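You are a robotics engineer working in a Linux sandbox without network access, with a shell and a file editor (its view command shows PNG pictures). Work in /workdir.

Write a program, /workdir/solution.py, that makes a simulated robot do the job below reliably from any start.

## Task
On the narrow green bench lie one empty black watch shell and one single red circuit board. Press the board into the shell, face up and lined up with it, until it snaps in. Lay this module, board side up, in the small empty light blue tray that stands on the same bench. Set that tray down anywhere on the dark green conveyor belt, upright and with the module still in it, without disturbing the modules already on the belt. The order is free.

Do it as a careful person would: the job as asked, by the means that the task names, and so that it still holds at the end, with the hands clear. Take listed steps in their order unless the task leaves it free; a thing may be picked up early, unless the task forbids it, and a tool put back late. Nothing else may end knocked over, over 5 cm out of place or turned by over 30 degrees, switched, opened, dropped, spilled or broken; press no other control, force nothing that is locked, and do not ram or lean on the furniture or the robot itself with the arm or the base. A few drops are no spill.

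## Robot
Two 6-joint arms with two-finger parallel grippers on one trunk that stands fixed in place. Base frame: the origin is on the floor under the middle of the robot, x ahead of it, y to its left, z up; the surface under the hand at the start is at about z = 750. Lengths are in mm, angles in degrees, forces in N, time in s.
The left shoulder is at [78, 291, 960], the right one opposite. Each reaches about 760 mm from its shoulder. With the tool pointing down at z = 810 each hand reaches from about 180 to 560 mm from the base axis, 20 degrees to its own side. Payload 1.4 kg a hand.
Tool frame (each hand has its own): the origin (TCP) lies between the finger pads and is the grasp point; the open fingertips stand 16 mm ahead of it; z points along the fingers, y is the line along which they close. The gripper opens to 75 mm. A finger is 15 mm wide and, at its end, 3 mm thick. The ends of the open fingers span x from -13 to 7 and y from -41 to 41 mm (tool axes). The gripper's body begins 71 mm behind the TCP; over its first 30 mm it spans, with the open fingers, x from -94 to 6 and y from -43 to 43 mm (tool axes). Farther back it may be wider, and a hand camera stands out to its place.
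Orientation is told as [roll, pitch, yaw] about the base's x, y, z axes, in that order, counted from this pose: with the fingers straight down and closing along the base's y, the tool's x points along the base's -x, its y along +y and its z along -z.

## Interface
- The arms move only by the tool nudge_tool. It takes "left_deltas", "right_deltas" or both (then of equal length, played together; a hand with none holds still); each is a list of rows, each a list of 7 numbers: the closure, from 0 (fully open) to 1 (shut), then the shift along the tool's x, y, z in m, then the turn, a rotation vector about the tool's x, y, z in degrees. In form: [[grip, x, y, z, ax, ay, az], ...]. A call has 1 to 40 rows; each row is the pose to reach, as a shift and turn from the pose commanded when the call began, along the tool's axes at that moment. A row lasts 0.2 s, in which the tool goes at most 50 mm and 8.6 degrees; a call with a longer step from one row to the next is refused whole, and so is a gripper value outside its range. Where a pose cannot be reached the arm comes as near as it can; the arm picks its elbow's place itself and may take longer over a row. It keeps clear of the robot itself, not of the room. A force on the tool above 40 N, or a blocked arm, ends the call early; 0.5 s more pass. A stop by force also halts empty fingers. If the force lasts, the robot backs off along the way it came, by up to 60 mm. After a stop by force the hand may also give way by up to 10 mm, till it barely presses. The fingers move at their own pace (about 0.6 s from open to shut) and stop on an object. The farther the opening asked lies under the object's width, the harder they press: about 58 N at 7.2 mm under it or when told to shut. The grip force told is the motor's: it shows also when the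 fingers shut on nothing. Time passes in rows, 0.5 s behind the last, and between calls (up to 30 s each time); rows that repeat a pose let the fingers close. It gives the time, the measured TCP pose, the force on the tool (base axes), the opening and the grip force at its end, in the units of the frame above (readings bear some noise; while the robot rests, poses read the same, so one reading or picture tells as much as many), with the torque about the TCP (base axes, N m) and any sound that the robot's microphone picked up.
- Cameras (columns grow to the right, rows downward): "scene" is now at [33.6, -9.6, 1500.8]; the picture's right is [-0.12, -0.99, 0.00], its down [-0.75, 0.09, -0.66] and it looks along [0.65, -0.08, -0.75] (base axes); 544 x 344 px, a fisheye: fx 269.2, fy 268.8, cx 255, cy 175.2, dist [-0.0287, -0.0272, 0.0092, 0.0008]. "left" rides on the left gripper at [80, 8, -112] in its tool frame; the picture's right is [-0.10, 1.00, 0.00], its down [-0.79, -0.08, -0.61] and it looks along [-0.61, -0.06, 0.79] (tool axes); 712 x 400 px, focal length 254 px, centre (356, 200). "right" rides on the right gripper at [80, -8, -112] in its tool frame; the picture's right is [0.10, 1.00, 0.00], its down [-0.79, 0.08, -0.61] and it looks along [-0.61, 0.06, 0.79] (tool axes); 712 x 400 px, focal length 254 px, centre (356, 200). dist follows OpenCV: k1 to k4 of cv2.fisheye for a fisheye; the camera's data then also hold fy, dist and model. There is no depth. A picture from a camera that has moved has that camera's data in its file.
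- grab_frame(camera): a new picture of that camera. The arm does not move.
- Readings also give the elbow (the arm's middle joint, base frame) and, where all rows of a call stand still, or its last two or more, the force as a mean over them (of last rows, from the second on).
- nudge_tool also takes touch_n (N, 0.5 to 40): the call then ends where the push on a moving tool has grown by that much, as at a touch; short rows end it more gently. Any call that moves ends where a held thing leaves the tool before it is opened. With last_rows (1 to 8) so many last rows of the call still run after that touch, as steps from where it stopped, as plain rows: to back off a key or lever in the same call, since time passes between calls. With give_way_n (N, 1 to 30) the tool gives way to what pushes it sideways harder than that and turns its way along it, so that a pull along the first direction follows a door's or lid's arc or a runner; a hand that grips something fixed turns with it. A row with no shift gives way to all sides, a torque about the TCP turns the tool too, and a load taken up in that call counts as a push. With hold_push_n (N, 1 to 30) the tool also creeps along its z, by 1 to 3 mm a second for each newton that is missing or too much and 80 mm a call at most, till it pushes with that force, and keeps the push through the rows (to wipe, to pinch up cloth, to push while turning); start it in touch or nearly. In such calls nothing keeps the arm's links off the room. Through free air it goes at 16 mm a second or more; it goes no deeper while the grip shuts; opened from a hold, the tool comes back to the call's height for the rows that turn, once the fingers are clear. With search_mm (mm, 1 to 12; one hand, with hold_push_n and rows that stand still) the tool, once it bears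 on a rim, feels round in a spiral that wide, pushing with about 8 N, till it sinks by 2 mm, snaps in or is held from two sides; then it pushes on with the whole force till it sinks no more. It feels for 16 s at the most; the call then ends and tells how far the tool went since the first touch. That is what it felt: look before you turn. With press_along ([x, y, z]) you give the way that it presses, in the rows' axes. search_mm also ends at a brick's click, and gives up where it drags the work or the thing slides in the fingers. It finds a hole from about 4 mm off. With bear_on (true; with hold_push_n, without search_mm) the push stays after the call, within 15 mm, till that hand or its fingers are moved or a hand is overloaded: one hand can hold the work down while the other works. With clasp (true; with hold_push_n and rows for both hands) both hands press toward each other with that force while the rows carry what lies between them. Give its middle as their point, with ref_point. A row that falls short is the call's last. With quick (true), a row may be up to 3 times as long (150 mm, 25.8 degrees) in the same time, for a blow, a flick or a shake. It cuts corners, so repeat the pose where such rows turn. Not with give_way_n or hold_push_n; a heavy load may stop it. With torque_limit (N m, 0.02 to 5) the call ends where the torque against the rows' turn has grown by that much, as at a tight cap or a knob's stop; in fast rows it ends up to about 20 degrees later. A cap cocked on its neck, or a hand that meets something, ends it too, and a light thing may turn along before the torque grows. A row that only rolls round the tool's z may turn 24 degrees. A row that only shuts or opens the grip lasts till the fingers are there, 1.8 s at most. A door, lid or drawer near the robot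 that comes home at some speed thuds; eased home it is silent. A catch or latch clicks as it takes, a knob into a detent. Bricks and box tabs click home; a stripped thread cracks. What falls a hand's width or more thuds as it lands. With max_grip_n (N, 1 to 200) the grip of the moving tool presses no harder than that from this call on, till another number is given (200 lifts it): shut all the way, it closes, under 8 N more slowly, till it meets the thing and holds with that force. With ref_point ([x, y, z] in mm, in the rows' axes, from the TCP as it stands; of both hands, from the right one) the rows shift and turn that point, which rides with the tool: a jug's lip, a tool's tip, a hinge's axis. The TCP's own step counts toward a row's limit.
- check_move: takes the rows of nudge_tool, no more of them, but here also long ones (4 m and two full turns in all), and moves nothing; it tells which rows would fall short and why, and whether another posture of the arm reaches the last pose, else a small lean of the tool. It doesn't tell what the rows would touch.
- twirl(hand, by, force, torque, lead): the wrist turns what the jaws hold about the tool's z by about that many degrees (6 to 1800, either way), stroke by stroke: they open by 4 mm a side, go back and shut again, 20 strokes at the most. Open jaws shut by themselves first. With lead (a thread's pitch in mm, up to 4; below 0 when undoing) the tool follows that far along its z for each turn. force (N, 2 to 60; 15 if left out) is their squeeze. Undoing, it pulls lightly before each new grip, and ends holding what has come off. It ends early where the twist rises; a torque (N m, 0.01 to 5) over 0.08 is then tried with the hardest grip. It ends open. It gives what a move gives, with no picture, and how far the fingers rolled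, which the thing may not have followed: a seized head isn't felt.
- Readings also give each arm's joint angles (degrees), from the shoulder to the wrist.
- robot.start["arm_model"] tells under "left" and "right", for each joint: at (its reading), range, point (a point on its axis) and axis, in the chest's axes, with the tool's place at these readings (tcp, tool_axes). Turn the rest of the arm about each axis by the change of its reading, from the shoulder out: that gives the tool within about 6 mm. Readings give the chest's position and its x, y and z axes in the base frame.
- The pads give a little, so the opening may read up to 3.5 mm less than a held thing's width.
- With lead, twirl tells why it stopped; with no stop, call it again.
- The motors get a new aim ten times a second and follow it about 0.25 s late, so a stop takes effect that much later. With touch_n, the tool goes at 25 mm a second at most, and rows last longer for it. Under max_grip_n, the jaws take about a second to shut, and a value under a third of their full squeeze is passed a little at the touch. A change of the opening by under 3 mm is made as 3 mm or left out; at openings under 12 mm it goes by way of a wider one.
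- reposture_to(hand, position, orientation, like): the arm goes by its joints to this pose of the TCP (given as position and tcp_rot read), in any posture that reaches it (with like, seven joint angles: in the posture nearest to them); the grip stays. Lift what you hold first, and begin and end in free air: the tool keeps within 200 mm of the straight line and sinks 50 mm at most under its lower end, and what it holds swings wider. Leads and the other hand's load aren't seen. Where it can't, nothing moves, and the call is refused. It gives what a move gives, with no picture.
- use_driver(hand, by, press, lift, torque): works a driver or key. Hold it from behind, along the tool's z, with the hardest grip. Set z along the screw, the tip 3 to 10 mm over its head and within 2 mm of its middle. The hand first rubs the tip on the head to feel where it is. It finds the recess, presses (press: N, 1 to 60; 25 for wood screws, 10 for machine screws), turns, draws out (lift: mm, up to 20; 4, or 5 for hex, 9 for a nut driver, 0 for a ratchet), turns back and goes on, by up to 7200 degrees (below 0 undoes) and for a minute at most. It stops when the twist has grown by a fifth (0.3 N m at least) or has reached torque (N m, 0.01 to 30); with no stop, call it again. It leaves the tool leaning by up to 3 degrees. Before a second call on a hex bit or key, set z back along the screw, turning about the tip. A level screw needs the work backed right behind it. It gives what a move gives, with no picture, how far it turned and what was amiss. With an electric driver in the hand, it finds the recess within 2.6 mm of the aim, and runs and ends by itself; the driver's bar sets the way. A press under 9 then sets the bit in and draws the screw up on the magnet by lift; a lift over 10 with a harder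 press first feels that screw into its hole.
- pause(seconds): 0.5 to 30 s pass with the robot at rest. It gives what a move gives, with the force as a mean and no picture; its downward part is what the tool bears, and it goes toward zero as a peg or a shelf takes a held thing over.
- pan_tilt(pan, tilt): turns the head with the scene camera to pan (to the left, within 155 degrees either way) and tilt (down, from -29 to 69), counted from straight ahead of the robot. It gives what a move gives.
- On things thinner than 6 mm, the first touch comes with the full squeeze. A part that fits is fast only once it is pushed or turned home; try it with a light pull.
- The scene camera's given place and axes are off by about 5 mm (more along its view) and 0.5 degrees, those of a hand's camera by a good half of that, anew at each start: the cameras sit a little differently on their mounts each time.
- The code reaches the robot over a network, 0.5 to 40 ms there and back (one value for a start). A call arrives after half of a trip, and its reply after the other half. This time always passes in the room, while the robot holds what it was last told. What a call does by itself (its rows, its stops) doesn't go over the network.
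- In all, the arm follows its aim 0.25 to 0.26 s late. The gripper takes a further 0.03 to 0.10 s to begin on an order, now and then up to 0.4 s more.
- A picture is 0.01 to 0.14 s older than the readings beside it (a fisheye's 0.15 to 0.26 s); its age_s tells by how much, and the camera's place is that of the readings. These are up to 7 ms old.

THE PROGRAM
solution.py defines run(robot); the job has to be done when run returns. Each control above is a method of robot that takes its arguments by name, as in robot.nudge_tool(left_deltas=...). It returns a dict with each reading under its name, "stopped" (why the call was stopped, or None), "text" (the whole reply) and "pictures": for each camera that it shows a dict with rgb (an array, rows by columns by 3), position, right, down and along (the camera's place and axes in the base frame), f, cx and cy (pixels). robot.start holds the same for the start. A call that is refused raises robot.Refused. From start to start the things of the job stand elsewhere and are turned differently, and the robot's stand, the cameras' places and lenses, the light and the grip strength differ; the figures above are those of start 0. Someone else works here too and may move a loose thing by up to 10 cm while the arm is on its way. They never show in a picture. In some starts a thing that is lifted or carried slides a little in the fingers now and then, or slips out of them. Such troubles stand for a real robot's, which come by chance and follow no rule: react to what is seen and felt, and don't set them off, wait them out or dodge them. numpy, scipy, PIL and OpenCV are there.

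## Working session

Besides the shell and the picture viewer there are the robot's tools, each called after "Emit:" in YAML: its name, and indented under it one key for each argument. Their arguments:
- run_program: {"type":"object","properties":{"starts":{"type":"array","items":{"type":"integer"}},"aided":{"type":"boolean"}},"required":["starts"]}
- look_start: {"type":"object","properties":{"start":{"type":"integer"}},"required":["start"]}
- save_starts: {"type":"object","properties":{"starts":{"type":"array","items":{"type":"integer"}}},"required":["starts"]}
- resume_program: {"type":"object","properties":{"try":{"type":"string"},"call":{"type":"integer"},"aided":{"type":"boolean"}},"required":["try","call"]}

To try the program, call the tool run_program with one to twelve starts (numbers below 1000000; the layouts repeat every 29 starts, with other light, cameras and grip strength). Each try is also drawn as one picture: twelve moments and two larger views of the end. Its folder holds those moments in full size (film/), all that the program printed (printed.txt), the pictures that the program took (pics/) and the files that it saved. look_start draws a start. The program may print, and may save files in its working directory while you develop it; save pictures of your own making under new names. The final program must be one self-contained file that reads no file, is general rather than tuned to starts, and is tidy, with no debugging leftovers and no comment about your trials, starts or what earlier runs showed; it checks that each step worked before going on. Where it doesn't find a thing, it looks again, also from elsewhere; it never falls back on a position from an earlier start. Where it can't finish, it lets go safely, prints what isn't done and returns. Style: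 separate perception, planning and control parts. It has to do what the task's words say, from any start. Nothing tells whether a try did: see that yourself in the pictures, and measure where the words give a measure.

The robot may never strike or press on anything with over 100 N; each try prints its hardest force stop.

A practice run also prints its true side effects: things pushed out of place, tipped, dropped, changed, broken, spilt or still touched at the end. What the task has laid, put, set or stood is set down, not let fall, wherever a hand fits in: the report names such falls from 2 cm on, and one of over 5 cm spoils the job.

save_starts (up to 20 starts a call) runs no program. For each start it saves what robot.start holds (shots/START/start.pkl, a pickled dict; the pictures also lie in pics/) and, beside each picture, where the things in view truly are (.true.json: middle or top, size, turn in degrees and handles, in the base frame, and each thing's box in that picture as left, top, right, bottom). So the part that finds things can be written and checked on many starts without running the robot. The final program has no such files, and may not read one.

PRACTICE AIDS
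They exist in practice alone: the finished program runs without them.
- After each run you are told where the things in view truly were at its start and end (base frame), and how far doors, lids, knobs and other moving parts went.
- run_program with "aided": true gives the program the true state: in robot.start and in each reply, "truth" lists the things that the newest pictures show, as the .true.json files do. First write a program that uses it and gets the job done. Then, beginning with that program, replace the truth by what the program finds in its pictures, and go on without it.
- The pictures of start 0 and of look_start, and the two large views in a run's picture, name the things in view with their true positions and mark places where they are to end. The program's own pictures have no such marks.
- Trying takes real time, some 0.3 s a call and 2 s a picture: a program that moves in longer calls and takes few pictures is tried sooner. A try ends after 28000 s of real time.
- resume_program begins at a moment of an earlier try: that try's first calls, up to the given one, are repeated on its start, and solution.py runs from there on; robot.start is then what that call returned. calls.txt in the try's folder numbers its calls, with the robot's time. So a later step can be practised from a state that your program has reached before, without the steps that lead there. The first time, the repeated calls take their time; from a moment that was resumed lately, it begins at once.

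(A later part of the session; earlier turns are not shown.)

```bash
cd /workdir; ls -R runs/004_start0 | head -60; cat runs/004_start0/printed.txt | head -40; cat runs/004_start0/calls.txt | cut -c1-200
```

```text
runs/004_start0:
calls.txt
film
film.png
log.pkl
pics
printed.txt
solution.py

runs/004_start0/film:
00_0s.png
01_5s.png
02_5s.png
03_13s.png
04_13s.png
05_19s.png
06_19s.png
07_25s.png
08_25s.png
09_25s.png
10_25s.png
11_25s.png

runs/004_start0/pics:
000_left.json
000_left.png
000_right.json
000_right.png
000_scene.json
000_scene.png
002_right.json
002_right.png
004_right.json
004_right.png
006_right.json
006_right.png
009_right.json
009_right.png
011_right.json
011_right.png
015_right.json
015_right.png
018_right.json
018_right.png
020_right.json
020_right.png
022_right.json
022_right.png
024_right.json
024_right.png
027_scene.json
027_scene.png
dict_keys(['stopped', 'text', 't', 'left_position', 'left_tcp_rot', 'left_force', 'left_ft_torque', 'left_finger_gap', 'left_grasp_force', 'left_joint angles', 'left_elbow', 'right_position', 'right_tcp_rot', 'right_force', 'right_ft_torque', 'right_finger_gap', 'right_grasp_force', 'right_joint angles', 'right_elbow', 'chest position', 'chest axes', 'head pan, tilt', 'truth', 'pictures', 'arm_model'])
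<class 'list'>
{'name': 'wet-glued red circuit board', 'centre': [362.0, -127.0, 754.0], 'size': [58.0, 41.0, 10.0], 'yaw': 90.0, 'tilt': 2, 'foot_top_z': [748.0, 760.0]} {'name': 'wet-glued watch module', 'centre': [258.0, -46.0, 755.0], 'size': [39.0, 33.0, 9.0], 'yaw': 126.0, 'tilt': 0, 'foot_top_z': [750.0, 759.0]}
go right [ 362. -127.  860.] [0. 0. 0.] -> [362.4, -125.0, 863.1] [0.6, -0.4, 0.0] F [-0.1, 0.7, 2.3] gap 74.9 0.0 None t 1.6 [] 1.5
t: 1.6
left_position: [299.5, 148.1, 954.3]
left_tcp_rot: [-0.2, 0.2, 0.1]
left_force: [1.0, -0.5, 0.6]
left_ft_torque: [-0.02, 0.05, 0.0]
left_finger_gap: 74.9
left_grasp_force: 0.0
left_joint angles: [28.1, 11.0, 0.0, 98.3, 70.7, 89.7, 28.2]
left_elbow: [121.9, 267.1, 1218.9]
right_position: [362.4, -125.0, 863.1]
right_tcp_rot: [0.6, -0.4, 0.0]
right_force: [-0.1, 0.7, 2.3]
right_ft_torque: [0.0, 0.07, -0.05]
right_finger_gap: 74.9
right_grasp_force: 0.0
right_joint angles: [26.7, 29.1, 0.0, 94.7, 55.5, 89.7, 26.7]
right_elbow: [192.8, -232.9, 1191.0]
right joints allow a turn about the tool's z of: [90.0, -150.0]
chest position: [0.1, -0.0, 960.0]
chest axes: [[1.0, 0.0, 0.0], [0.0, 1.0, 0.0], [0.0, 0.0, 1.0]]
head pan, tilt: [-6.8, 49.0]
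dict_keys(['stopped', 'text', 't', 'left_position', 'left_tcp_rot', 'left_force', 'left_ft_torque', 'left_finger_gap', 'left_grasp_force', 'left_joint angles', 'left_elbow', 'right_position', 'right_tcp_rot', 'right_force', 'right_ft_torque', 'right_finger_gap', 'right_grasp_force', 'right_joint angles', 'right_elbow', "right joints allow a turn about the tool's z of", 'chest position', 'chest axes', 'head pan, tilt', 'truth', 'pictures'])
taken
dict_keys(['stopped', 'text', 'taken', 'truth', 'pictures'])
go right [ 362. -127.  800.] [0. 0. 0.] -> [362.3, -125.0, 804.7] [0.6, -0.5, -0.1] F [-3.1, -0.4, 2.3] gap 74.9 0.0 None t 2.5 [] 0.9
go right [ 432. -127.  790.] [0. 0. 0.] -> [431.0, -123.1, 792.7] [0.4, -0.3, -0.1] F [-7.2, -3.0, 1.6] gap 74.9 0.0 None t 3.7 [] 1.1
go right [ 372. -127.  790.] [ 0. 35.  0.] -> [378.2, -125.8, 791.3] [-0.3, 29.8, 0.0] F [-3.6, -0.5, 0.7] gap 74.9 0.1 None t 5.4 [] 1.7
go right [ 362. -127.  800.] [ 0.  0. 90.] -> [366.8, -128.4, 795.5] [-3.7, 0.3, 89.2] F [5.5, 4.1, -3.4] gap 74.9 0.0 None t 9.2 [] 3.5
go right [ 362. -127.  800.] [0. 0. 0.] -> [367.6, -126.6, 796.7] [-0.2, -4.0, 0.5] F [-2.3, -0.3, -0.1] gap 74.9 0.0 None t 12.7 [] 3.2
go right [ 362. -127.  800.] [  0.   0. -80.] -> [366.4, -127.0, 795.7] [3.7, -1.0, -79.4] F [6.9, 2.3, -2.7] gap 74.9 0.1 None t 16.1 [] 3.4
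go right [258. -46. 800.] [0. 0. 0.] -> [264.4, -46.6, 793.6] [0.6, -4.0, -0.7] F [0.3, -1.0, 1.1] gap 74.9 0.1 None t 19.4 [] 3.5
go right [328. -46. 790.] [0. 0. 0.] -> [333.8, -45.6, 790.5] [0.4, -4.5, -0.4] F [-5.3, -2.5, 1.2] gap 74.9 0.1 None t 20.6 [] 1.2
go right [258. -46. 800.] [0. 0. 0.] -> [262.9, -47.3, 788.5] [0.0, -3.6, 0.0] F [2.3, 2.1, -1.8] gap 0.0 44.4 None t 22.3 [] 1.8
go right [258. -46. 800.] [0. 0. 0.] -> [262.4, -47.1, 788.5] [0.0, -3.5, 0.1] F [1.5, 0.8, -0.6] gap 25.8 0.1 None t 23.9 [] 1.6
t: 25.1
left_position: [299.5, 148.1, 954.3]
1 1.6 s nudge_tool
2 1.6 s grab_frame
3 2.5 s nudge_tool
4 2.5 s grab_frame
5 3.7 s nudge_tool
6 3.7 s grab_frame
7 5.4 s nudge_tool
8 5.4 s grab_frame
9 9.2 s nudge_tool
10 9.2 s grab_frame
11 12.7 s nudge_tool
12 16.1 s nudge_tool
13 16.1 s grab_frame
14 19.4 s nudge_tool
15 19.4 s grab_frame
16 20.6 s nudge_tool
17 20.6 s grab_frame
18 22.3 s nudge_tool
19 22.3 s grab_frame
20 23.9 s nudge_tool
21 23.9 s grab_frame
22 25.1 s pan_tilt
23 25.1 s grab_frame
```

View /workdir/runs/004_start0/film.png

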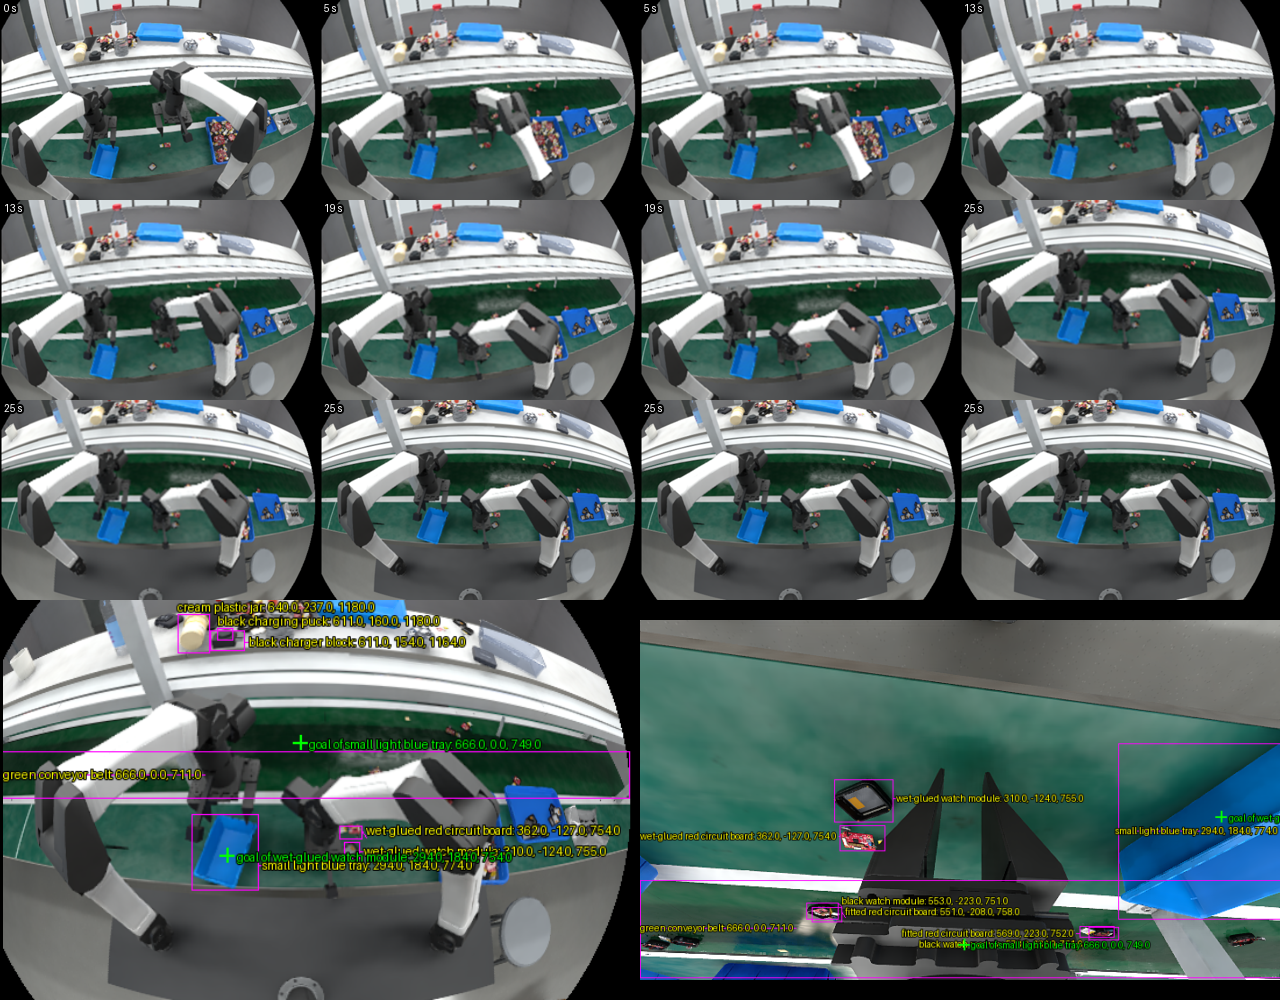

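```bash
cd /workdir; cat > dev/sheet.py <<'E'
import sys,pickle,cv2,numpy as np,glob,os
# usage: sheet.py rundir [cols] [scale] [names...]
d=sys.argv[1]; cols=int(sys.argv[2]); sc=float(sys.argv[3])
fs=sorted(glob.glob(d+'/pics/*.png'))
if len(sys.argv)>4: fs=[f for f in fs if any(os.path.basename(f).startswith(n) for n in sys.argv[4:])]
else: fs=[f for f in fs if not os.path.basename(f).startswith('000')]
T=[]
for f in fs:
    im=cv2.imread(f); c=np.zeros((400,712,3),np.uint8); c[:im.shape[0],:im.shape[1]]=im
    c=cv2.resize(c,None,fx=sc,fy=sc,interpolation=cv2.INTER_AREA if sc<1 else cv2.INTER_CUBIC)
    cv2.putText(c,os.path.basename(f)[:-4],(5,15),0,0.5,(0,255,255),1); T.append(c)
while len(T)%cols: T.append(T[0]*0)
cv2.imwrite('pics/sheet.png',np.vstack([np.hstack(T[i:i+cols]) for i in range(0,len(T),cols)]))
E
python3 dev/sheet.py runs/004_start0 2 1 002 004 006 009 011 015 020 022
```

```text
(no output)
```

View /workdir/pics/sheet.png

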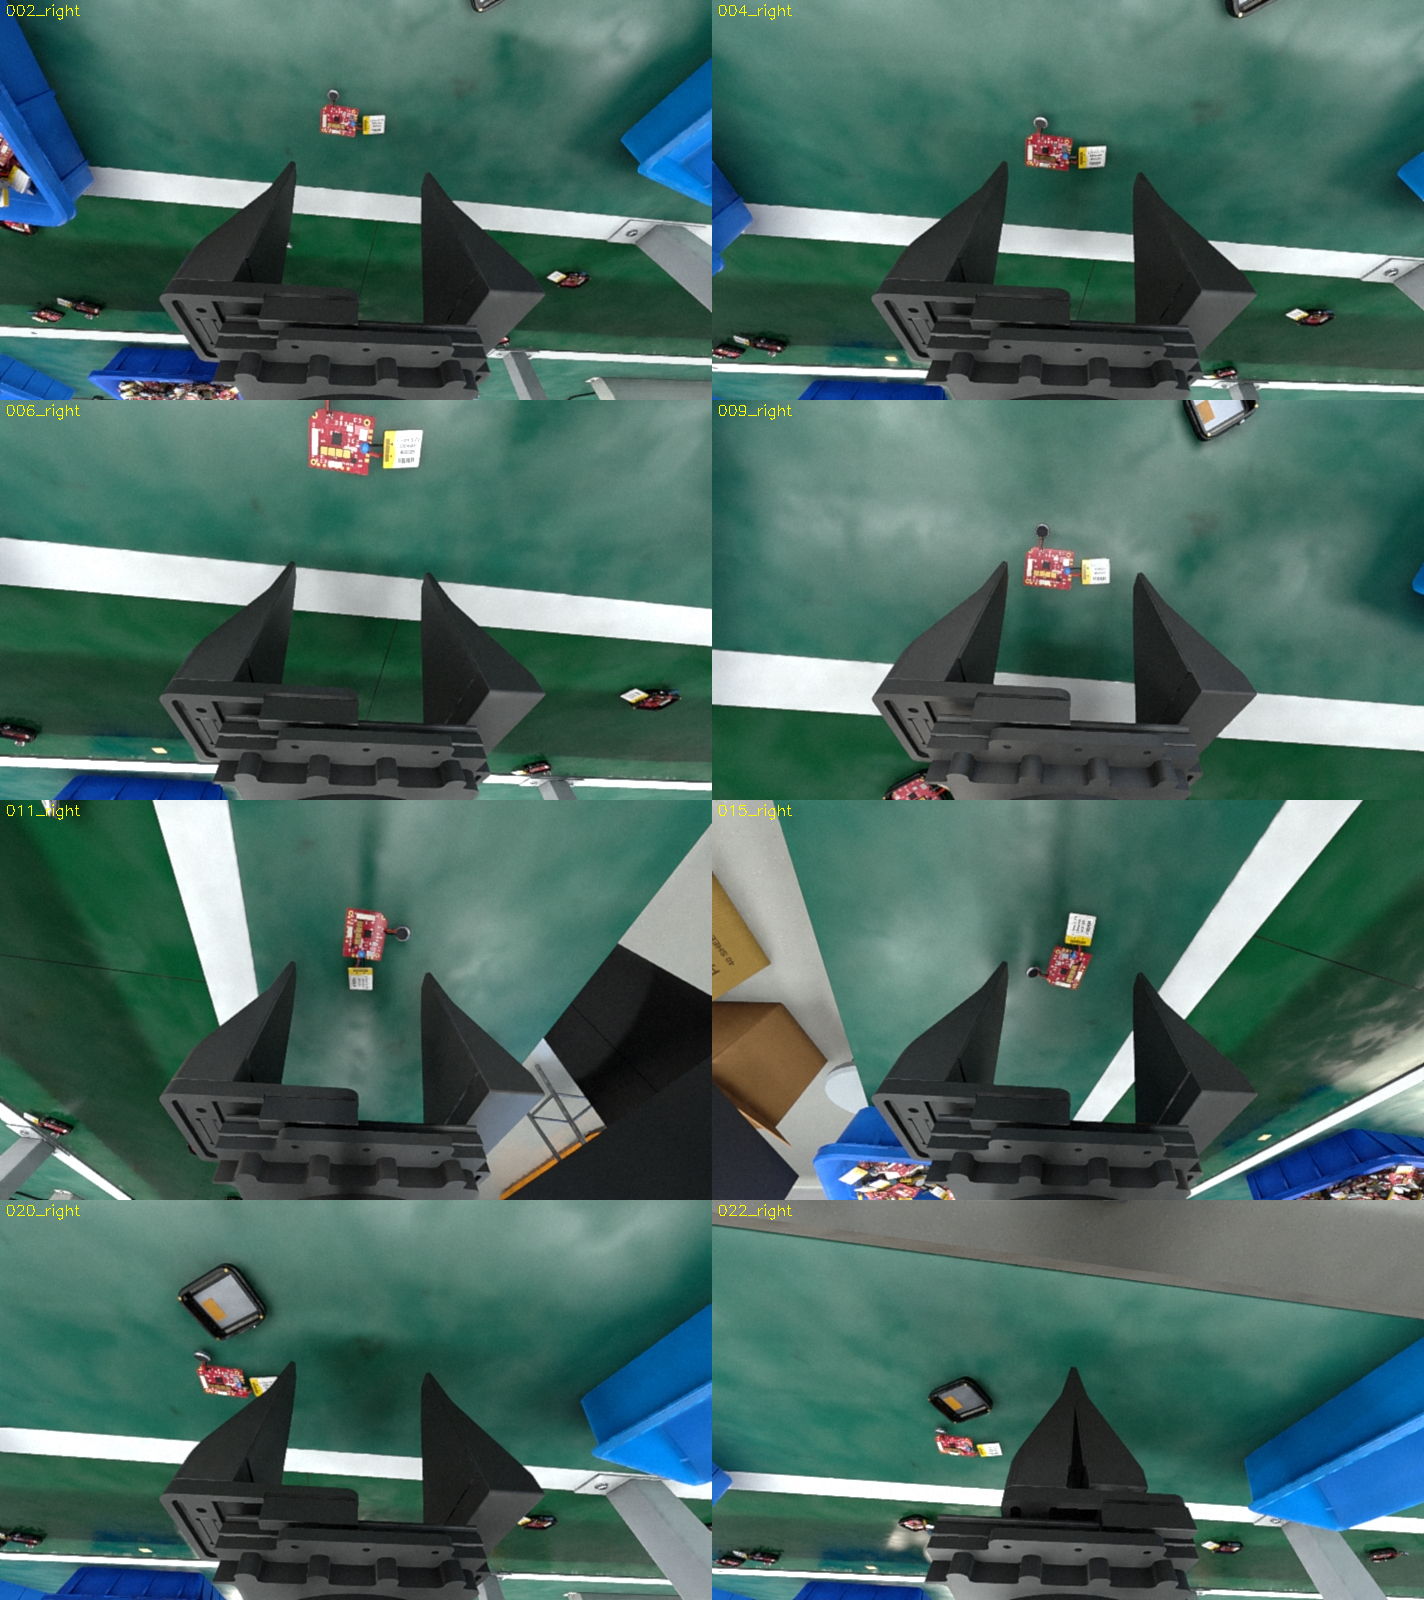

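```bash
cd /workdir; cat > dev/crop.py <<'E'
import sys,cv2,numpy as np
# usage: crop.py cols scale size file:cx:cy ...
cols=int(sys.argv[1]); sc=float(sys.argv[2]); w,h=map(int,sys.argv[3].split('x'))
T=[]
for a in sys.argv[4:]:
    f,cx,cy=a.split(':'); im=cv2.imread(f)
    c=cv2.getRectSubPix(im,(w,h),(int(cx)-0.5*(w%2==0),int(cy)-0.5*(h%2==0)))
    c=cv2.resize(c,None,fx=sc,fy=sc,interpolation=cv2.INTER_CUBIC)
    cv2.putText(c,f.split('/')[-1][:-4],(5,15),0,0.5,(0,255,255),1); T.append(c)
while len(T)%cols: T.append(T[0]*0)
cv2.imwrite('pics/crop.png',np.vstack([np.hstack(T[i:i+cols]) for i in range(0,len(T),cols)]))
E
P=runs/004_start0/pics; python3 dev/crop.py 2 5 140x100 $P/006_right.png:365:48 $P/009_right.png:355:160 $P/011_right.png:370:150 $P/015_right.png:355:150 $P/020_right.png:225:100 $P/006_right.png:645:298
```

```text
(no output)
```

View /workdir/pics/crop.png

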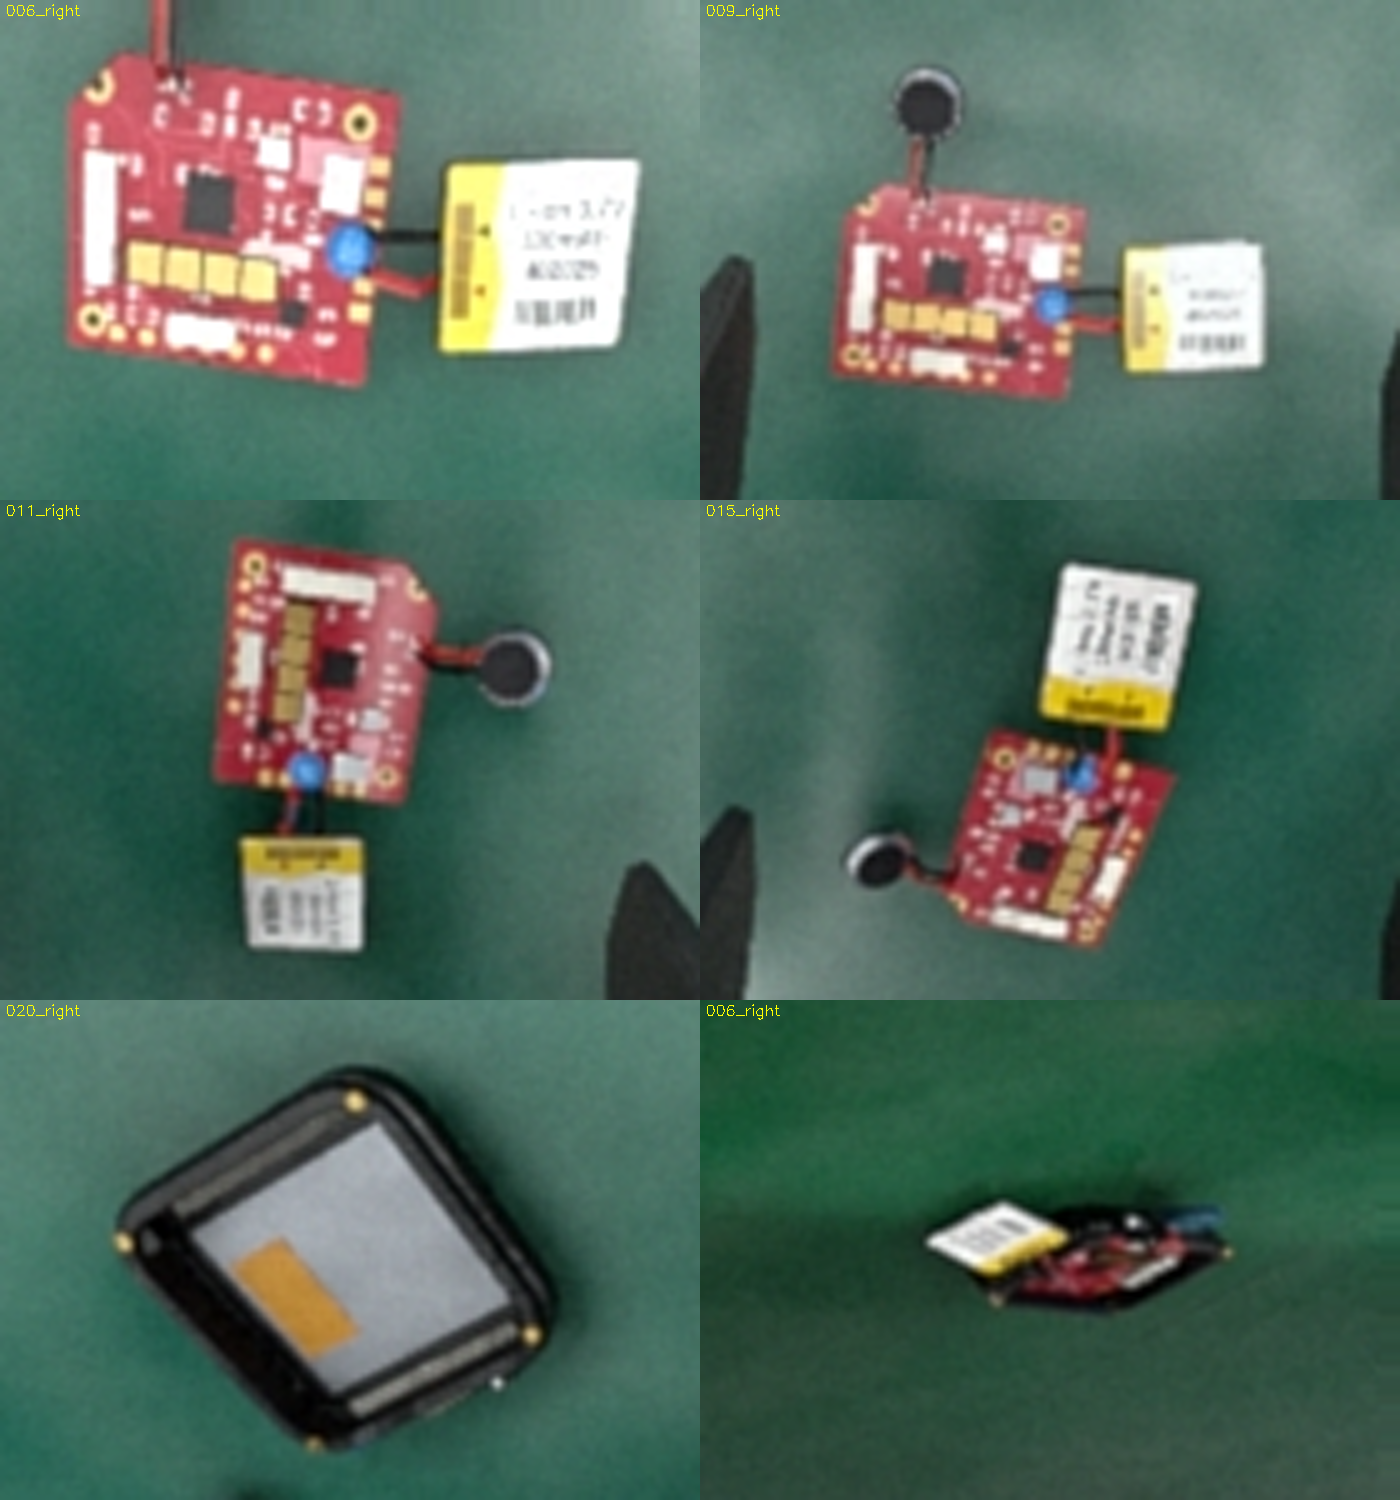

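```bash
cd /workdir; cat > dev/lib0.py <<'E'
import numpy as np, cv2, pickle, time
from scipy.spatial.transform import Rotation as Rot
R0=np.diag([-1.,1.,-1.])
def rot_of(rpy): return Rot.from_euler('xyz',rpy,degrees=True).as_matrix()@R0
def rpy_of(R): return Rot.from_matrix(R@R0.T).as_euler('xyz',degrees=True)
LOG=[]
class Arm:
    def __init__(s,robot,hand,state):
        s.robot=robot;s.hand=hand;s.state=state;s.grip=0.
        s.cp=s.p.copy(); s.cR=s.R.copy()
    @property
    def p(s): return np.array(s.state['r'][s.hand+'_position'])
    @property
    def R(s): return rot_of(s.state['r'][s.hand+'_tcp_rot'])
    def rows(s,dp,dR,step=40,astep=8,hold=0):
        dl=s.cR.T@dp; rv=Rot.from_matrix(s.cR.T@dR@s.cR).as_rotvec(degrees=True)
        n=int(max(1,np.ceil(np.linalg.norm(dl)/step),np.ceil(np.linalg.norm(rv)/astep)))
        rows=[[s.grip,*(dl*k/n/1000),*(rv*k/n)] for k in range(1,n+1)]
        return [[float(v) for v in r] for r in rows+[rows[-1]]*hold]
    def go(s,p,R=None,step=40,hold=0,quiet=False,**kw):
        p=np.array(p,float); R=s.cR if R is None else R
        r=getattr(s.robot,'nudge_tool')(**{s.hand+'_deltas':s.rows(p-s.cp,R@s.cR.T,step=step,hold=hold)},**kw)
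        s.state['r']=r; s.cp=p; s.cR=R
        h=s.hand
        if not quiet or r['stopped']: print('go',h,p.round(1),rpy_of(R).round(1),'->',r[h+'_position'],r[h+'_tcp_rot'],'F',r[h+'_force'],'gap',r[h+'_finger_gap'],r[h+'_grasp_force'],r['stopped'],'t',r['t'])
        extra=[l for l in r['text'].split('\n') if not l.startswith(('t:','left','right','chest','head'))]
        if extra: print('   ',extra)
        return r
def snap(robot,cam,tag,st):
    r=robot.grab_frame(camera=cam)
    LOG.append((tag,dict(r),{k:v for k,v in st['r'].items() if k!='pictures'}))
    return r
def dump(): pickle.dump(LOG,open('log.pkl','wb'))
def thing(r,name):
    for t in r['truth']:
        if t['name']==name and 'centre' in t: return t
BN='wet-glued red circuit board'; SN='wet-glued watch module'; TN='small light blue tray'
E
cat dev/lib0.py > solution.py; cat >> solution.py <<'E'
def view(A,X,yaw,pitch,clear,off):
    R=rot_of([0,pitch,yaw])
    h=np.array([np.cos(np.radians(yaw)),np.sin(np.radians(yaw)),0])
    cam=R@np.array([80,-8,-112.]); tip=R@np.array([0,0,16.])
    z=750+clear-tip[2]
    ch=z+cam[2]-755
    ang=np.radians(37.7-pitch-off)
    p=np.array([X[0],X[1],0])-h*ch*np.tan(ang)-np.array([cam[0],cam[1],0]); p[2]=z
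    A.go(p,R,hold=1)
def run(robot):
    st={'r':robot.start}
    A=Arm(robot,'right',st); L=Arm(robot,'left',st)
    L.go([250,350,955])
    B=np.array(thing(robot.start,BN)['centre'])
    S=np.array(thing(robot.start,SN)['centre'])
    A.go([S[0],S[1],830],rot_of([0,0,0]))
    r=snap(robot,'right','x',st)
    S=np.array(thing(r,SN)['centre'])
    for nm,X in (('b',B),('s',S)):
        for yaw,pitch,off in [(0,35,10),(0,0,22),(0,-30,20),(0,-45,15),(50,-35,20),(90,-30,20),(90,0,22),(130,0,22),(130,25,15),(45,0,22),(-45,0,22),(-80,0,22),(-80,20,15),(-45,-20,20)]:
            view(A,X,yaw,pitch,32,off); snap(robot,'right',f'{nm} {yaw} {pitch}',st)
        A.go([X[0],X[1],830],rot_of([0,0,0]))
    X=np.array([553,-223,0])
    for yaw,pitch,off in [(0,0,18),(0,-30,20),(45,0,15),(0,20,5)]:
        view(A,X,yaw,pitch,40,off); snap(robot,'right',f'm {yaw} {pitch}',st)
    dump()
E
```

```text
(no output)
```

Emit:
run_program:
  starts: [0]
  aided: true

```text
start 0: the program ran to its end; ended at 66 s after 69 calls; force stops 0; side effects: none; picture: runs/005_start0/film.png
truly, at the start (base frame, mm): wet-glued watch module middle [258.0, -46.0, 755.0], turned 126.0 degrees; small light blue tray top [294.0, 184.0, 754.0], turned 165.0 degrees; small light blue tray middle [294.0, 184.0, 774.0], turned 165.0 degrees; green conveyor belt middle [666.0, 0.0, 711.0], turned 90.0 degrees; wet-glued red circuit board middle [362.0, -127.0, 754.0], turned 90.0 degrees; red circuit board middle [274.0, -386.0, 792.0], turned 118.0 degrees; red circuit board middle [243.0, -378.0, 779.0], turned 26.0 degrees; red circuit board middle [235.0, -389.0, 786.0], turned 68.0 degrees; red circuit board middle [332.0, -396.0, 782.0], turned 158.0 degrees; red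 circuit board middle [310.0, -397.0, 786.0], turned 84.0 degrees; fitted red circuit board middle [569.0, 223.0, 752.0], turned -94.0 degrees; fitted red circuit board middle [551.0, -208.0, 758.0], turned 125.0 degrees; red circuit board middle [349.0, -413.0, 801.0], turned 38.0 degrees; black watch module middle [578.0, 236.0, 751.0], turned -94.0 degrees; red circuit board middle [229.0, -404.0, 794.0], turned -158.0 degrees; black watch module middle [553.0, -223.0, 751.0], turned 125.0 degrees
truly, at the end (base frame, mm): wet-glued watch module middle [258.0, -46.0, 755.0], turned 126.0 degrees; small light blue tray top [294.0, 184.0, 754.0], turned 165.0 degrees; small light blue tray middle [294.0, 184.0, 774.0], turned 165.0 degrees; green conveyor belt middle [666.0, 0.0, 711.0], turned 90.0 degrees; wet-glued red circuit board middle [380.0, -142.0, 754.0], turned 94.0 degrees; fitted red circuit board middle [551.0, -208.0, 758.0], turned 125.0 degrees; black watch module middle [553.0, -223.0, 751.0], turned 125.0 degrees; black tweezers middle [300.0, 550.0, 755.0], turned 90.0 degrees; red circuit board middle [332.0, -396.0, 782.0], turned 158.0 degrees; red circuit board middle [310.0, -397.0, 786.0], turned 84.0 degrees; red circuit board middle [274.0, -386.0, 792.0], turned 118.0 degrees; red circuit board middle [392.0, -410.0, 782.0], turned 144.0 degrees; red circuit board middle [349.0, -413.0, 801.0], turned 38.0 degrees; red circuit board middle [235.0, -389.0, 786.0], turned 68.0 degrees; red circuit board middle [433.0, -429.0, 790.0], turned 45.0 degrees; red circuit board middle [406.0, -435.0, 781.0], turned -132.0 degrees
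> [267.9, -32.0, 789.7] [-0.5, -19.6, 0.3] F [2.3, 1.9, -2.6] gap 74.9 0.0 None t 36.4
go right [245.2 -38.  793.3] [  0. -45.   0.] -> [267.9, -32.1, 789.7] [-0.5, -19.6, 0.3] F [1.6, 3.4, -0.9] gap 74.9 0.1 None t 37.1
go right [262.8 -27.9 795.1] [  0. -35.  50.] -> [285.9, -20.3, 787.1] [19.3, -18.2, 41.1] F [-3.1, -0.7, 1.0] gap 74.9 0.0 None t 39.3
go right [250.  -28.3 795.9] [ -0. -30.  90.] -> [275.1, -22.3, 793.0] [27.2, -26.8, 76.7] F [-3.6, -2.4, 1.5] gap 74.9 0.1 None t 41.2
go right [250.   -9.6 798. ] [ 0.  0. 90.] -> [277.5, -1.9, 796.3] [24.4, -0.8, 90.0] F [-6.0, -8.0, 1.7] gap 74.9 0.0 None t 42.8
go right [228.5 -23.2 798. ] [  0.   0. 130.] -> [256.7, -18.8, 799.8] [20.1, -15.1, 126.7] F [1.8, -0.5, -0.5] gap 74.9 0.2 None t 44.7
go right [231.1 -26.4 796.5] [  0.  25. 130.] -> [259.1, -18.9, 801.5] [18.3, 4.4, 134.3] F [-1.9, -4.7, 0.4] gap 74.9 0.1 None t 46.1
go right [278.1 -14.6 798. ] [ 0.  0. 45.] -> [302.4, -5.8, 785.4] [21.2, 16.2, 48.4] F [2.8, 1.5, 1.5] gap 74.9 0.2 None t 49.0
go right [289.4 -66.1 798. ] [  0.   0. -45.] -> [302.8, -49.4, 779.9] [-17.8, 23.6, -48.1] F [2.4, 3.9, -0.6] gap 74.9 0.0 None t 52.2
go right [272.2 -80.5 798. ] [  0.   0. -80.] -> [297.0, -64.1, 783.7] [-25.7, 9.0, -81.9] F [4.6, 2.8, -1.4] gap 74.9 0.1 None t 53.9
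go right [270.9 -72.8 797. ] [ -0.  20. -80.] -> [295.4, -64.9, 784.1] [-28.3, 24.4, -91.5] F [-1.0, -0.3, 1.9] gap 74.9 0.2 None t 55.3
go right [278.4 -55.  797. ] [  0. -20. -45.] -> [300.5, -46.9, 781.3] [-16.4, 1.5, -43.2] F [0.1, -0.5, 0.3] gap 74.9 0.1 None t 57.4
go right [258. -46. 830.] [0. 0. 0.] -> [296.6, -38.7, 820.5] [2.5, 26.0, -0.2] F [-4.8, -2.9, 0.4] gap 74.9 0.1 None t 59.4
go right [ 574.6 -215.   806. ] [0. 0. 0.] -> [395.0, -95.5, 776.5] [4.0, 31.0, -2.6] F [-25.9, -4.8, 10.4] gap 74.9 0.0 None t 60.9
go right [ 562.  -215.   803.9] [  0. -30.   0.] -> [384.0, -96.8, 774.8] [6.9, 1.0, -1.8] F [-1.0, 3.6, 13.7] gap 74.5 0.1 None t 62.5
go right [ 555.7 -209.   806. ] [ 0.  0. 45.] -> [376.6, -109.8, 783.6] [24.1, 21.5, 46.0] F [-9.8, -4.4, 9.3] gap 74.5 0.1 None t 64.6
go right [ 548.7 -215.   805. ] [ 0. 20.  0.] -> [371.6, -108.0, 784.6] [21.3, 25.3, 38.3] F [3.0, 0.9, 0.4] gap 74.9 0.0 stopped in row 3 (right hand): the arm was blocked (hand on something outside); the commanded pose is now the measured one t 66.1
    ['stops so far: 1', 'stopped in row 3 (right hand): the arm was blocked (hand on something outside); the commanded pose is now the measured one']
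```

```bash
cd /workdir; head -24 runs/005_start0/printed.txt | cut -c1-220;  python3 dev/sheet.py runs/005_start0 5 0.5
```

```text
go left [250. 350. 955.] [-0.2  0.1  0.1] -> [252.2, 351.5, 952.6] [0.3, 0.0, 0.2] F [3.5, -0.2, 1.2] gap 74.9 0.2 None t 1.7
go right [258. -46. 830.] [0. 0. 0.] -> [258.9, -47.5, 834.7] [0.8, -0.4, -0.1] F [0.3, 0.1, 2.7] gap 74.9 0.0 None t 3.3
go right [ 386.1 -119.   795.1] [ 0. 35.  0.] -> [369.3, -108.9, 801.5] [-0.3, 29.9, -0.4] F [-7.4, -3.3, 1.1] gap 74.9 0.0 None t 4.8
go right [ 398.4 -119.   798. ] [0. 0. 0.] -> [380.8, -111.4, 798.6] [0.2, -3.7, 0.2] F [0.8, -0.5, -0.1] gap 74.9 0.1 None t 6.6
go right [ 379.7 -119.   795.9] [  0. -30.   0.] -> [364.4, -110.9, 795.9] [0.1, -33.7, 0.1] F [4.0, 1.7, -2.0] gap 74.9 0.0 None t 8.1
go right [ 349.2 -119.   793.3] [  0. -45.   0.] -> [333.8, -111.7, 791.4] [-0.4, -48.7, 0.5] F [2.8, 2.3, -1.8] gap 74.9 0.1 None t 9.3
go right [ 366.8 -108.9  795.1] [  0. -35.  50.] -> [351.3, -99.5, 798.7] [-4.5, -38.5, 52.2] F [-2.0, -0.7, 0.8] gap 74.9 0.0 None t 11.4
go right [ 354.  -109.3  795.9] [ -0. -30.  90.] -> [337.3, -100.7, 797.7] [-5.4, -29.8, 92.2] F [-2.8, -0.4, 1.0] gap 74.9 0.0 None t 13.4
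go right [354.  -90.6 798. ] [ 0.  0. 90.] -> [338.0, -82.4, 801.0] [-4.6, -0.7, 90.1] F [-4.8, -5.6, 2.4] gap 74.9 0.1 None t 14.9
go right [ 332.5 -104.2  798. ] [  0.   0. 130.] -> [316.2, -96.9, 793.4] [-2.9, 2.7, 129.3] F [2.6, 2.1, -1.2] gap 74.9 0.0 None t 16.9
go right [ 335.1 -107.4  796.5] [  0.  25. 130.] -> [319.5, -99.3, 796.1] [-4.0, 27.2, 128.3] F [0.0, -3.6, 1.9] gap 74.9 0.1 None t 18.4
go right [382.1 -95.6 798. ] [ 0.  0. 45.] -> [364.3, -88.9, 796.3] [-3.2, -2.3, 45.5] F [3.9, 2.8, -2.5] gap 74.9 0.0 None t 21.4
go right [ 393.4 -147.1  798. ] [  0.   0. -45.] -> [375.9, -138.6, 797.9] [2.5, -3.0, -44.6] F [4.2, 2.5, -1.9] gap 74.9 0.0 None t 24.5
go right [ 376.2 -161.5  798. ] [  0.   0. -80.] -> [359.5, -153.3, 798.9] [3.8, -1.1, -79.4] F [3.0, 1.0, -0.6] gap 74.9 0.1 None t 26.3
go right [ 374.9 -153.8  797. ] [ -0.  20. -80.] -> [360.0, -145.6, 801.8] [4.9, 18.9, -78.4] F [-1.6, 1.3, 1.8] gap 74.9 0.0 None t 27.6
go right [ 382.4 -136.   797. ] [  0. -20. -45.] -> [366.5, -128.3, 801.4] [3.9, -22.8, -46.9] F [-2.8, -2.4, 0.7] gap 74.9 0.0 None t 29.8
go right [ 362. -127.  830.] [0. 0. 0.] -> [343.7, -119.6, 832.7] [-0.3, -5.1, -0.3] F [-3.3, -0.4, 0.4] gap 74.9 0.0 None t 31.7
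go right [282.1 -38.  795.1] [ 0. 35.  0.] -> [268.4, -29.0, 792.8] [0.2, 29.8, 0.1] F [-3.7, -3.6, 2.5] gap 74.9 0.1 None t 33.5
go right [294.4 -38.  798. ] [0. 0. 0.] -> [276.9, -31.2, 792.0] [-0.3, -3.5, 0.0] F [3.2, 2.5, -2.6] gap 74.9 0.0 None t 35.2
go right [275.7 -38.  795.9] [  0. -30.   0.] -> [267.9, -32.0, 789.7] [-0.5, -19.6, 0.3] F [2.3, 1.9, -2.6] gap 74.9 0.0 None t 36.4
go right [245.2 -38.  793.3] [  0. -45.   0.] -> [267.9, -32.1, 789.7] [-0.5, -19.6, 0.3] F [1.6, 3.4, -0.9] gap 74.9 0.1 None t 37.1
go right [262.8 -27.9 795.1] [  0. -35.  50.] -> [285.9, -20.3, 787.1] [19.3, -18.2, 41.1] F [-3.1, -0.7, 1.0] gap 74.9 0.0 None t 39.3
go right [250.  -28.3 795.9] [ -0. -30.  90.] -> [275.1, -22.3, 793.0] [27.2, -26.8, 76.7] F [-3.6, -2.4, 1.5] gap 74.9 0.1 None t 41.2
go right [250.   -9.6 798. ] [ 0.  0. 90.] -> [277.5, -1.9, 796.3] [24.4, -0.8, 90.0] F [-6.0, -8.0, 1.7] gap 74.9 0.0 None t 42.8
```

View /workdir/pics/sheet.png

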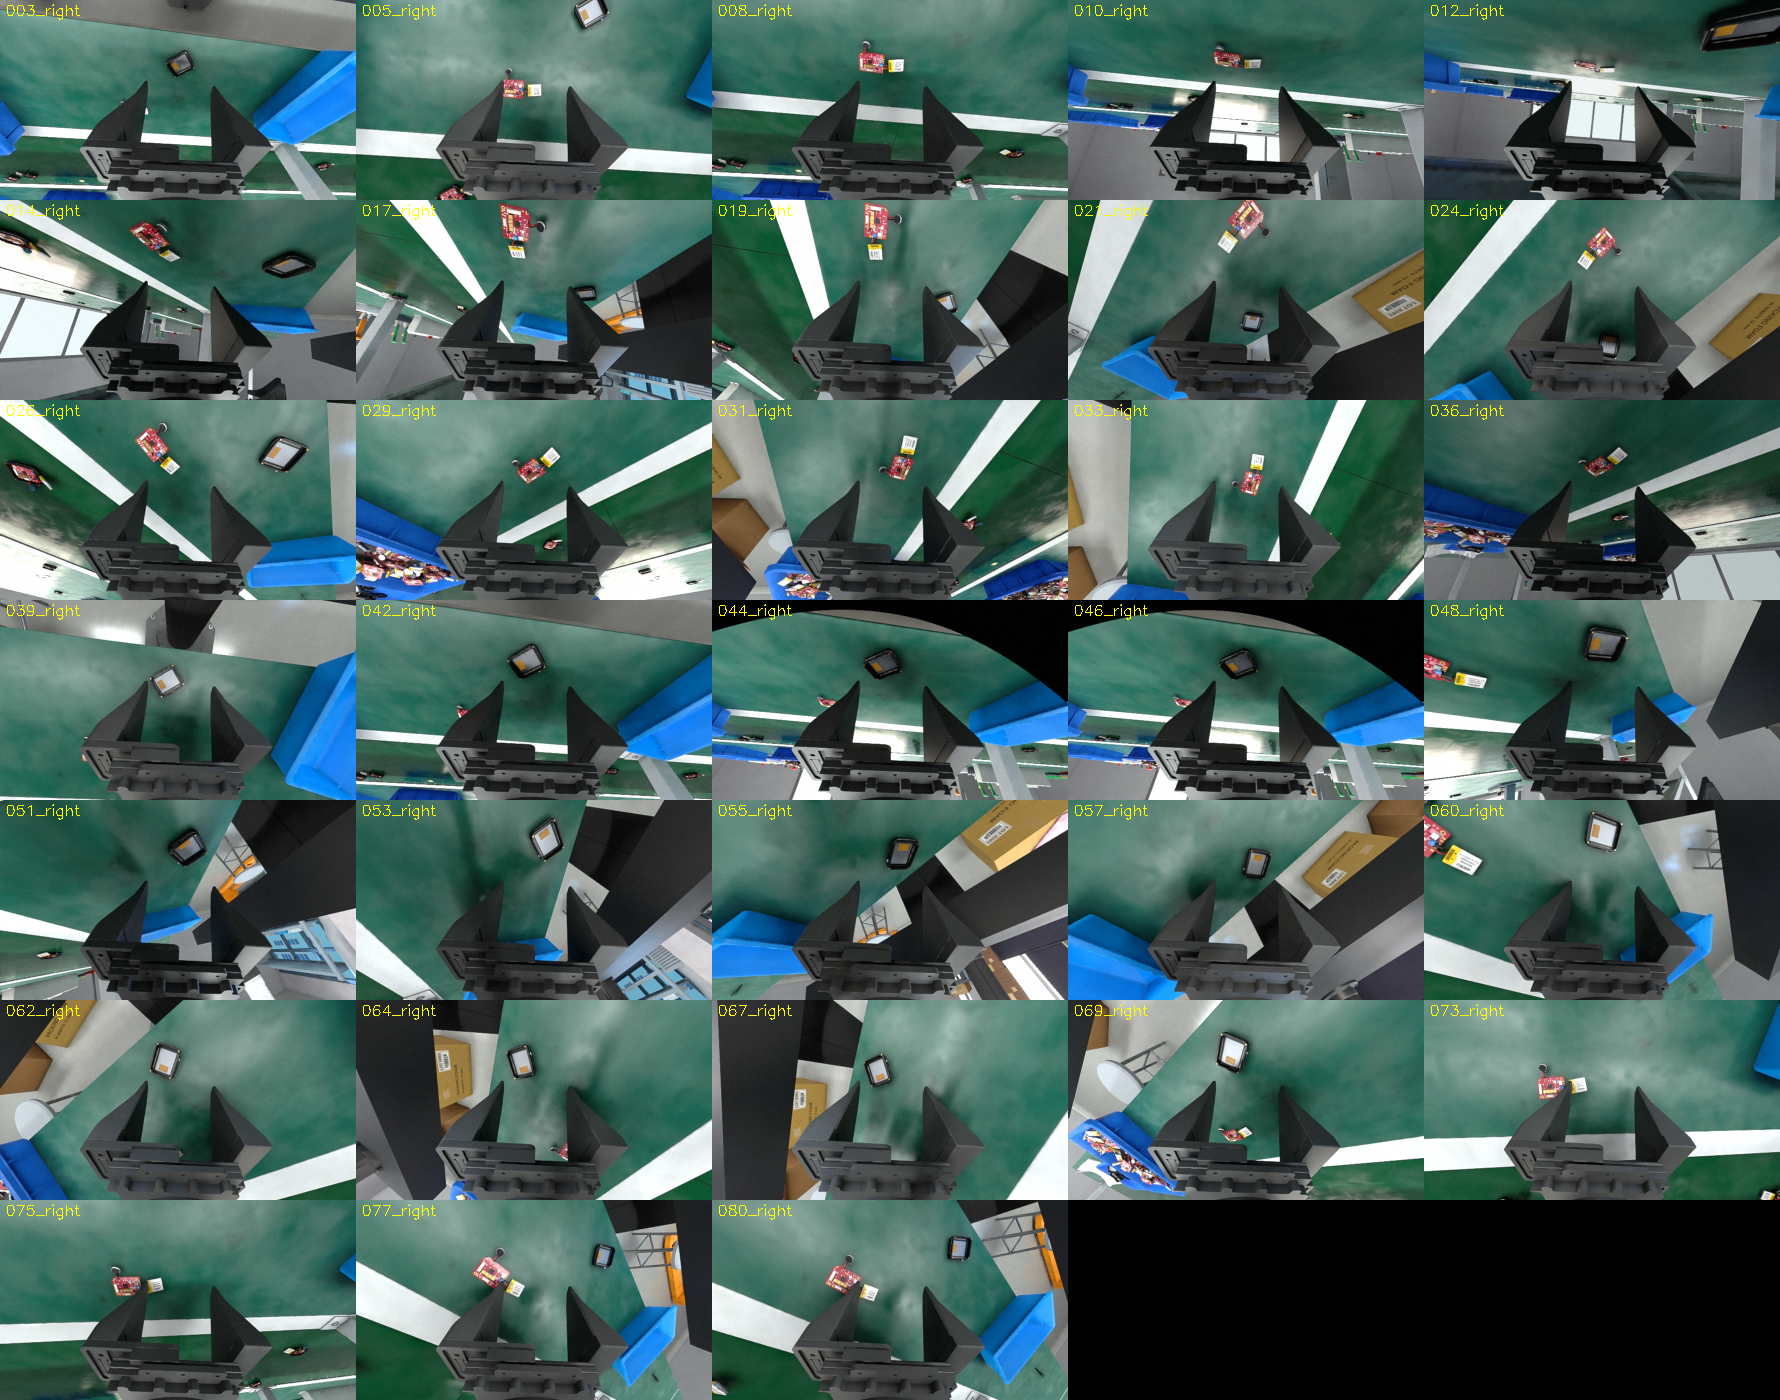

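```bash
cd /workdir; python3 - <<'E'
import pickle
L=pickle.load(open('runs/005_start0/log.pkl','rb'))
for i in [1,2,17,18,19,29,30]:
    tag,r,s=L[i]
    print(tag,[l for l in s['text'].split('\n') if not l.startswith(('t:','left_','right_','chest','head'))], [k for k in s if not k.startswith(('left_','right_'))], s['right_joint angles'])
E
```

```text
b 0 35 ['right hand out of reach, approached as far as the arm can: row 5 (row 5: joint 4 at its end (1 is at the shoulder); short by 18.0 mm and 4.0 degrees)', "right joints allow a turn about the tool's z of: [100.0, -10.0]"] ['stopped', 'text', 't', 'right hand out of reach, approached as far as the arm can', "right joints allow a turn about the tool's z of", 'chest position', 'chest axes', 'head pan, tilt', 'truth'] [23.9, 67.4, 0.0, 53.0, 87.4, 78.4, 21.4]
b 0 0 ["right joints allow a turn about the tool's z of: [90.0, -150.0]"] ['stopped', 'text', 't', "right joints allow a turn about the tool's z of", 'chest position', 'chest axes', 'head pan, tilt', 'truth'] [28.0, 37.2, 0.0, 97.2, 42.2, 91.5, 27.8]
s 0 -30 ["right hand out of reach, approached as far as the arm can: row 3 (row 3: the arm would meet the robot's body; short by 4.0 mm and 7.0 degrees)", "right joints allow a turn about the tool's z of: [60.0, -100.0]"] ['stopped', 'text', 't', 'right hand out of reach, approached as far as the arm can', "right joints allow a turn about the tool's z of", 'chest position', 'chest axes', 'head pan, tilt', 'truth'] [54.3, 24.2, 0.0, 121.1, 23.3, 106.1, 52.5]
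s 0 -45 ["right hand out of reach, approached as far as the arm can: row 1 (row 1: the arm would meet the robot's body; short by 16.0 mm and 8.0 degrees)", "right joints allow a turn about the tool's z of: [60.0, -100.0]"] ['stopped', 'text', 't', 'right hand out of reach, approached as far as the arm can', "right joints allow a turn about the tool's z of", 'chest position', 'chest axes', 'head pan, tilt', 'truth'] [54.3, 24.2, 0.0, 121.1, 23.3, 106.1, 52.5]
s 50 -35 ["right joints allow a turn about the tool's z of: [120.0, -120.0]"] ['stopped', 'text', 't', "right joints allow a turn about the tool's z of", 'chest position', 'chest axes', 'head pan, tilt', 'truth'] [42.3, 27.3, 0.0, 120.3, 13.8, 71.1, 1.3]
m 0 0 ['right hand out of reach, approached as far as the arm can: row 5 (row 5: joint 4 at its end (1 is at the shoulder); short by 43.0 mm and 0.0 degrees)', "right joints allow a turn about the tool's z of: [100.0, -10.0]"] ['stopped', 'text', 't', 'right hand out of reach, approached as far as the arm can', "right joints allow a turn about the tool's z of", 'chest position', 'chest axes', 'head pan, tilt', 'truth'] [22.3, 79.8, 0.0, 34.3, 93.0, 73.8, 22.1]
m 0 -30 ["right joints allow a turn about the tool's z of: [90.0, -150.0]"] ['stopped', 'text', 't', "right joints allow a turn about the tool's z of", 'chest position', 'chest axes', 'head pan, tilt', 'truth'] [26.2, 42.9, 0.0, 94.7, 40.0, 83.4, 28.2]
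```

```bash
cd /workdir; P=runs/005_start0/pics; python3 dev/crop.py 2 6 130x80 $P/012_right.png:340:132 $P/010_right.png:338:122 $P/014_right.png:310:85 $P/017_right.png:330:55 $P/012_right.png:645:55 $P/014_right.png:578:132 $P/048_right.png:360:88 $P/060_right.png:358:62
```

```text
(no output)
```

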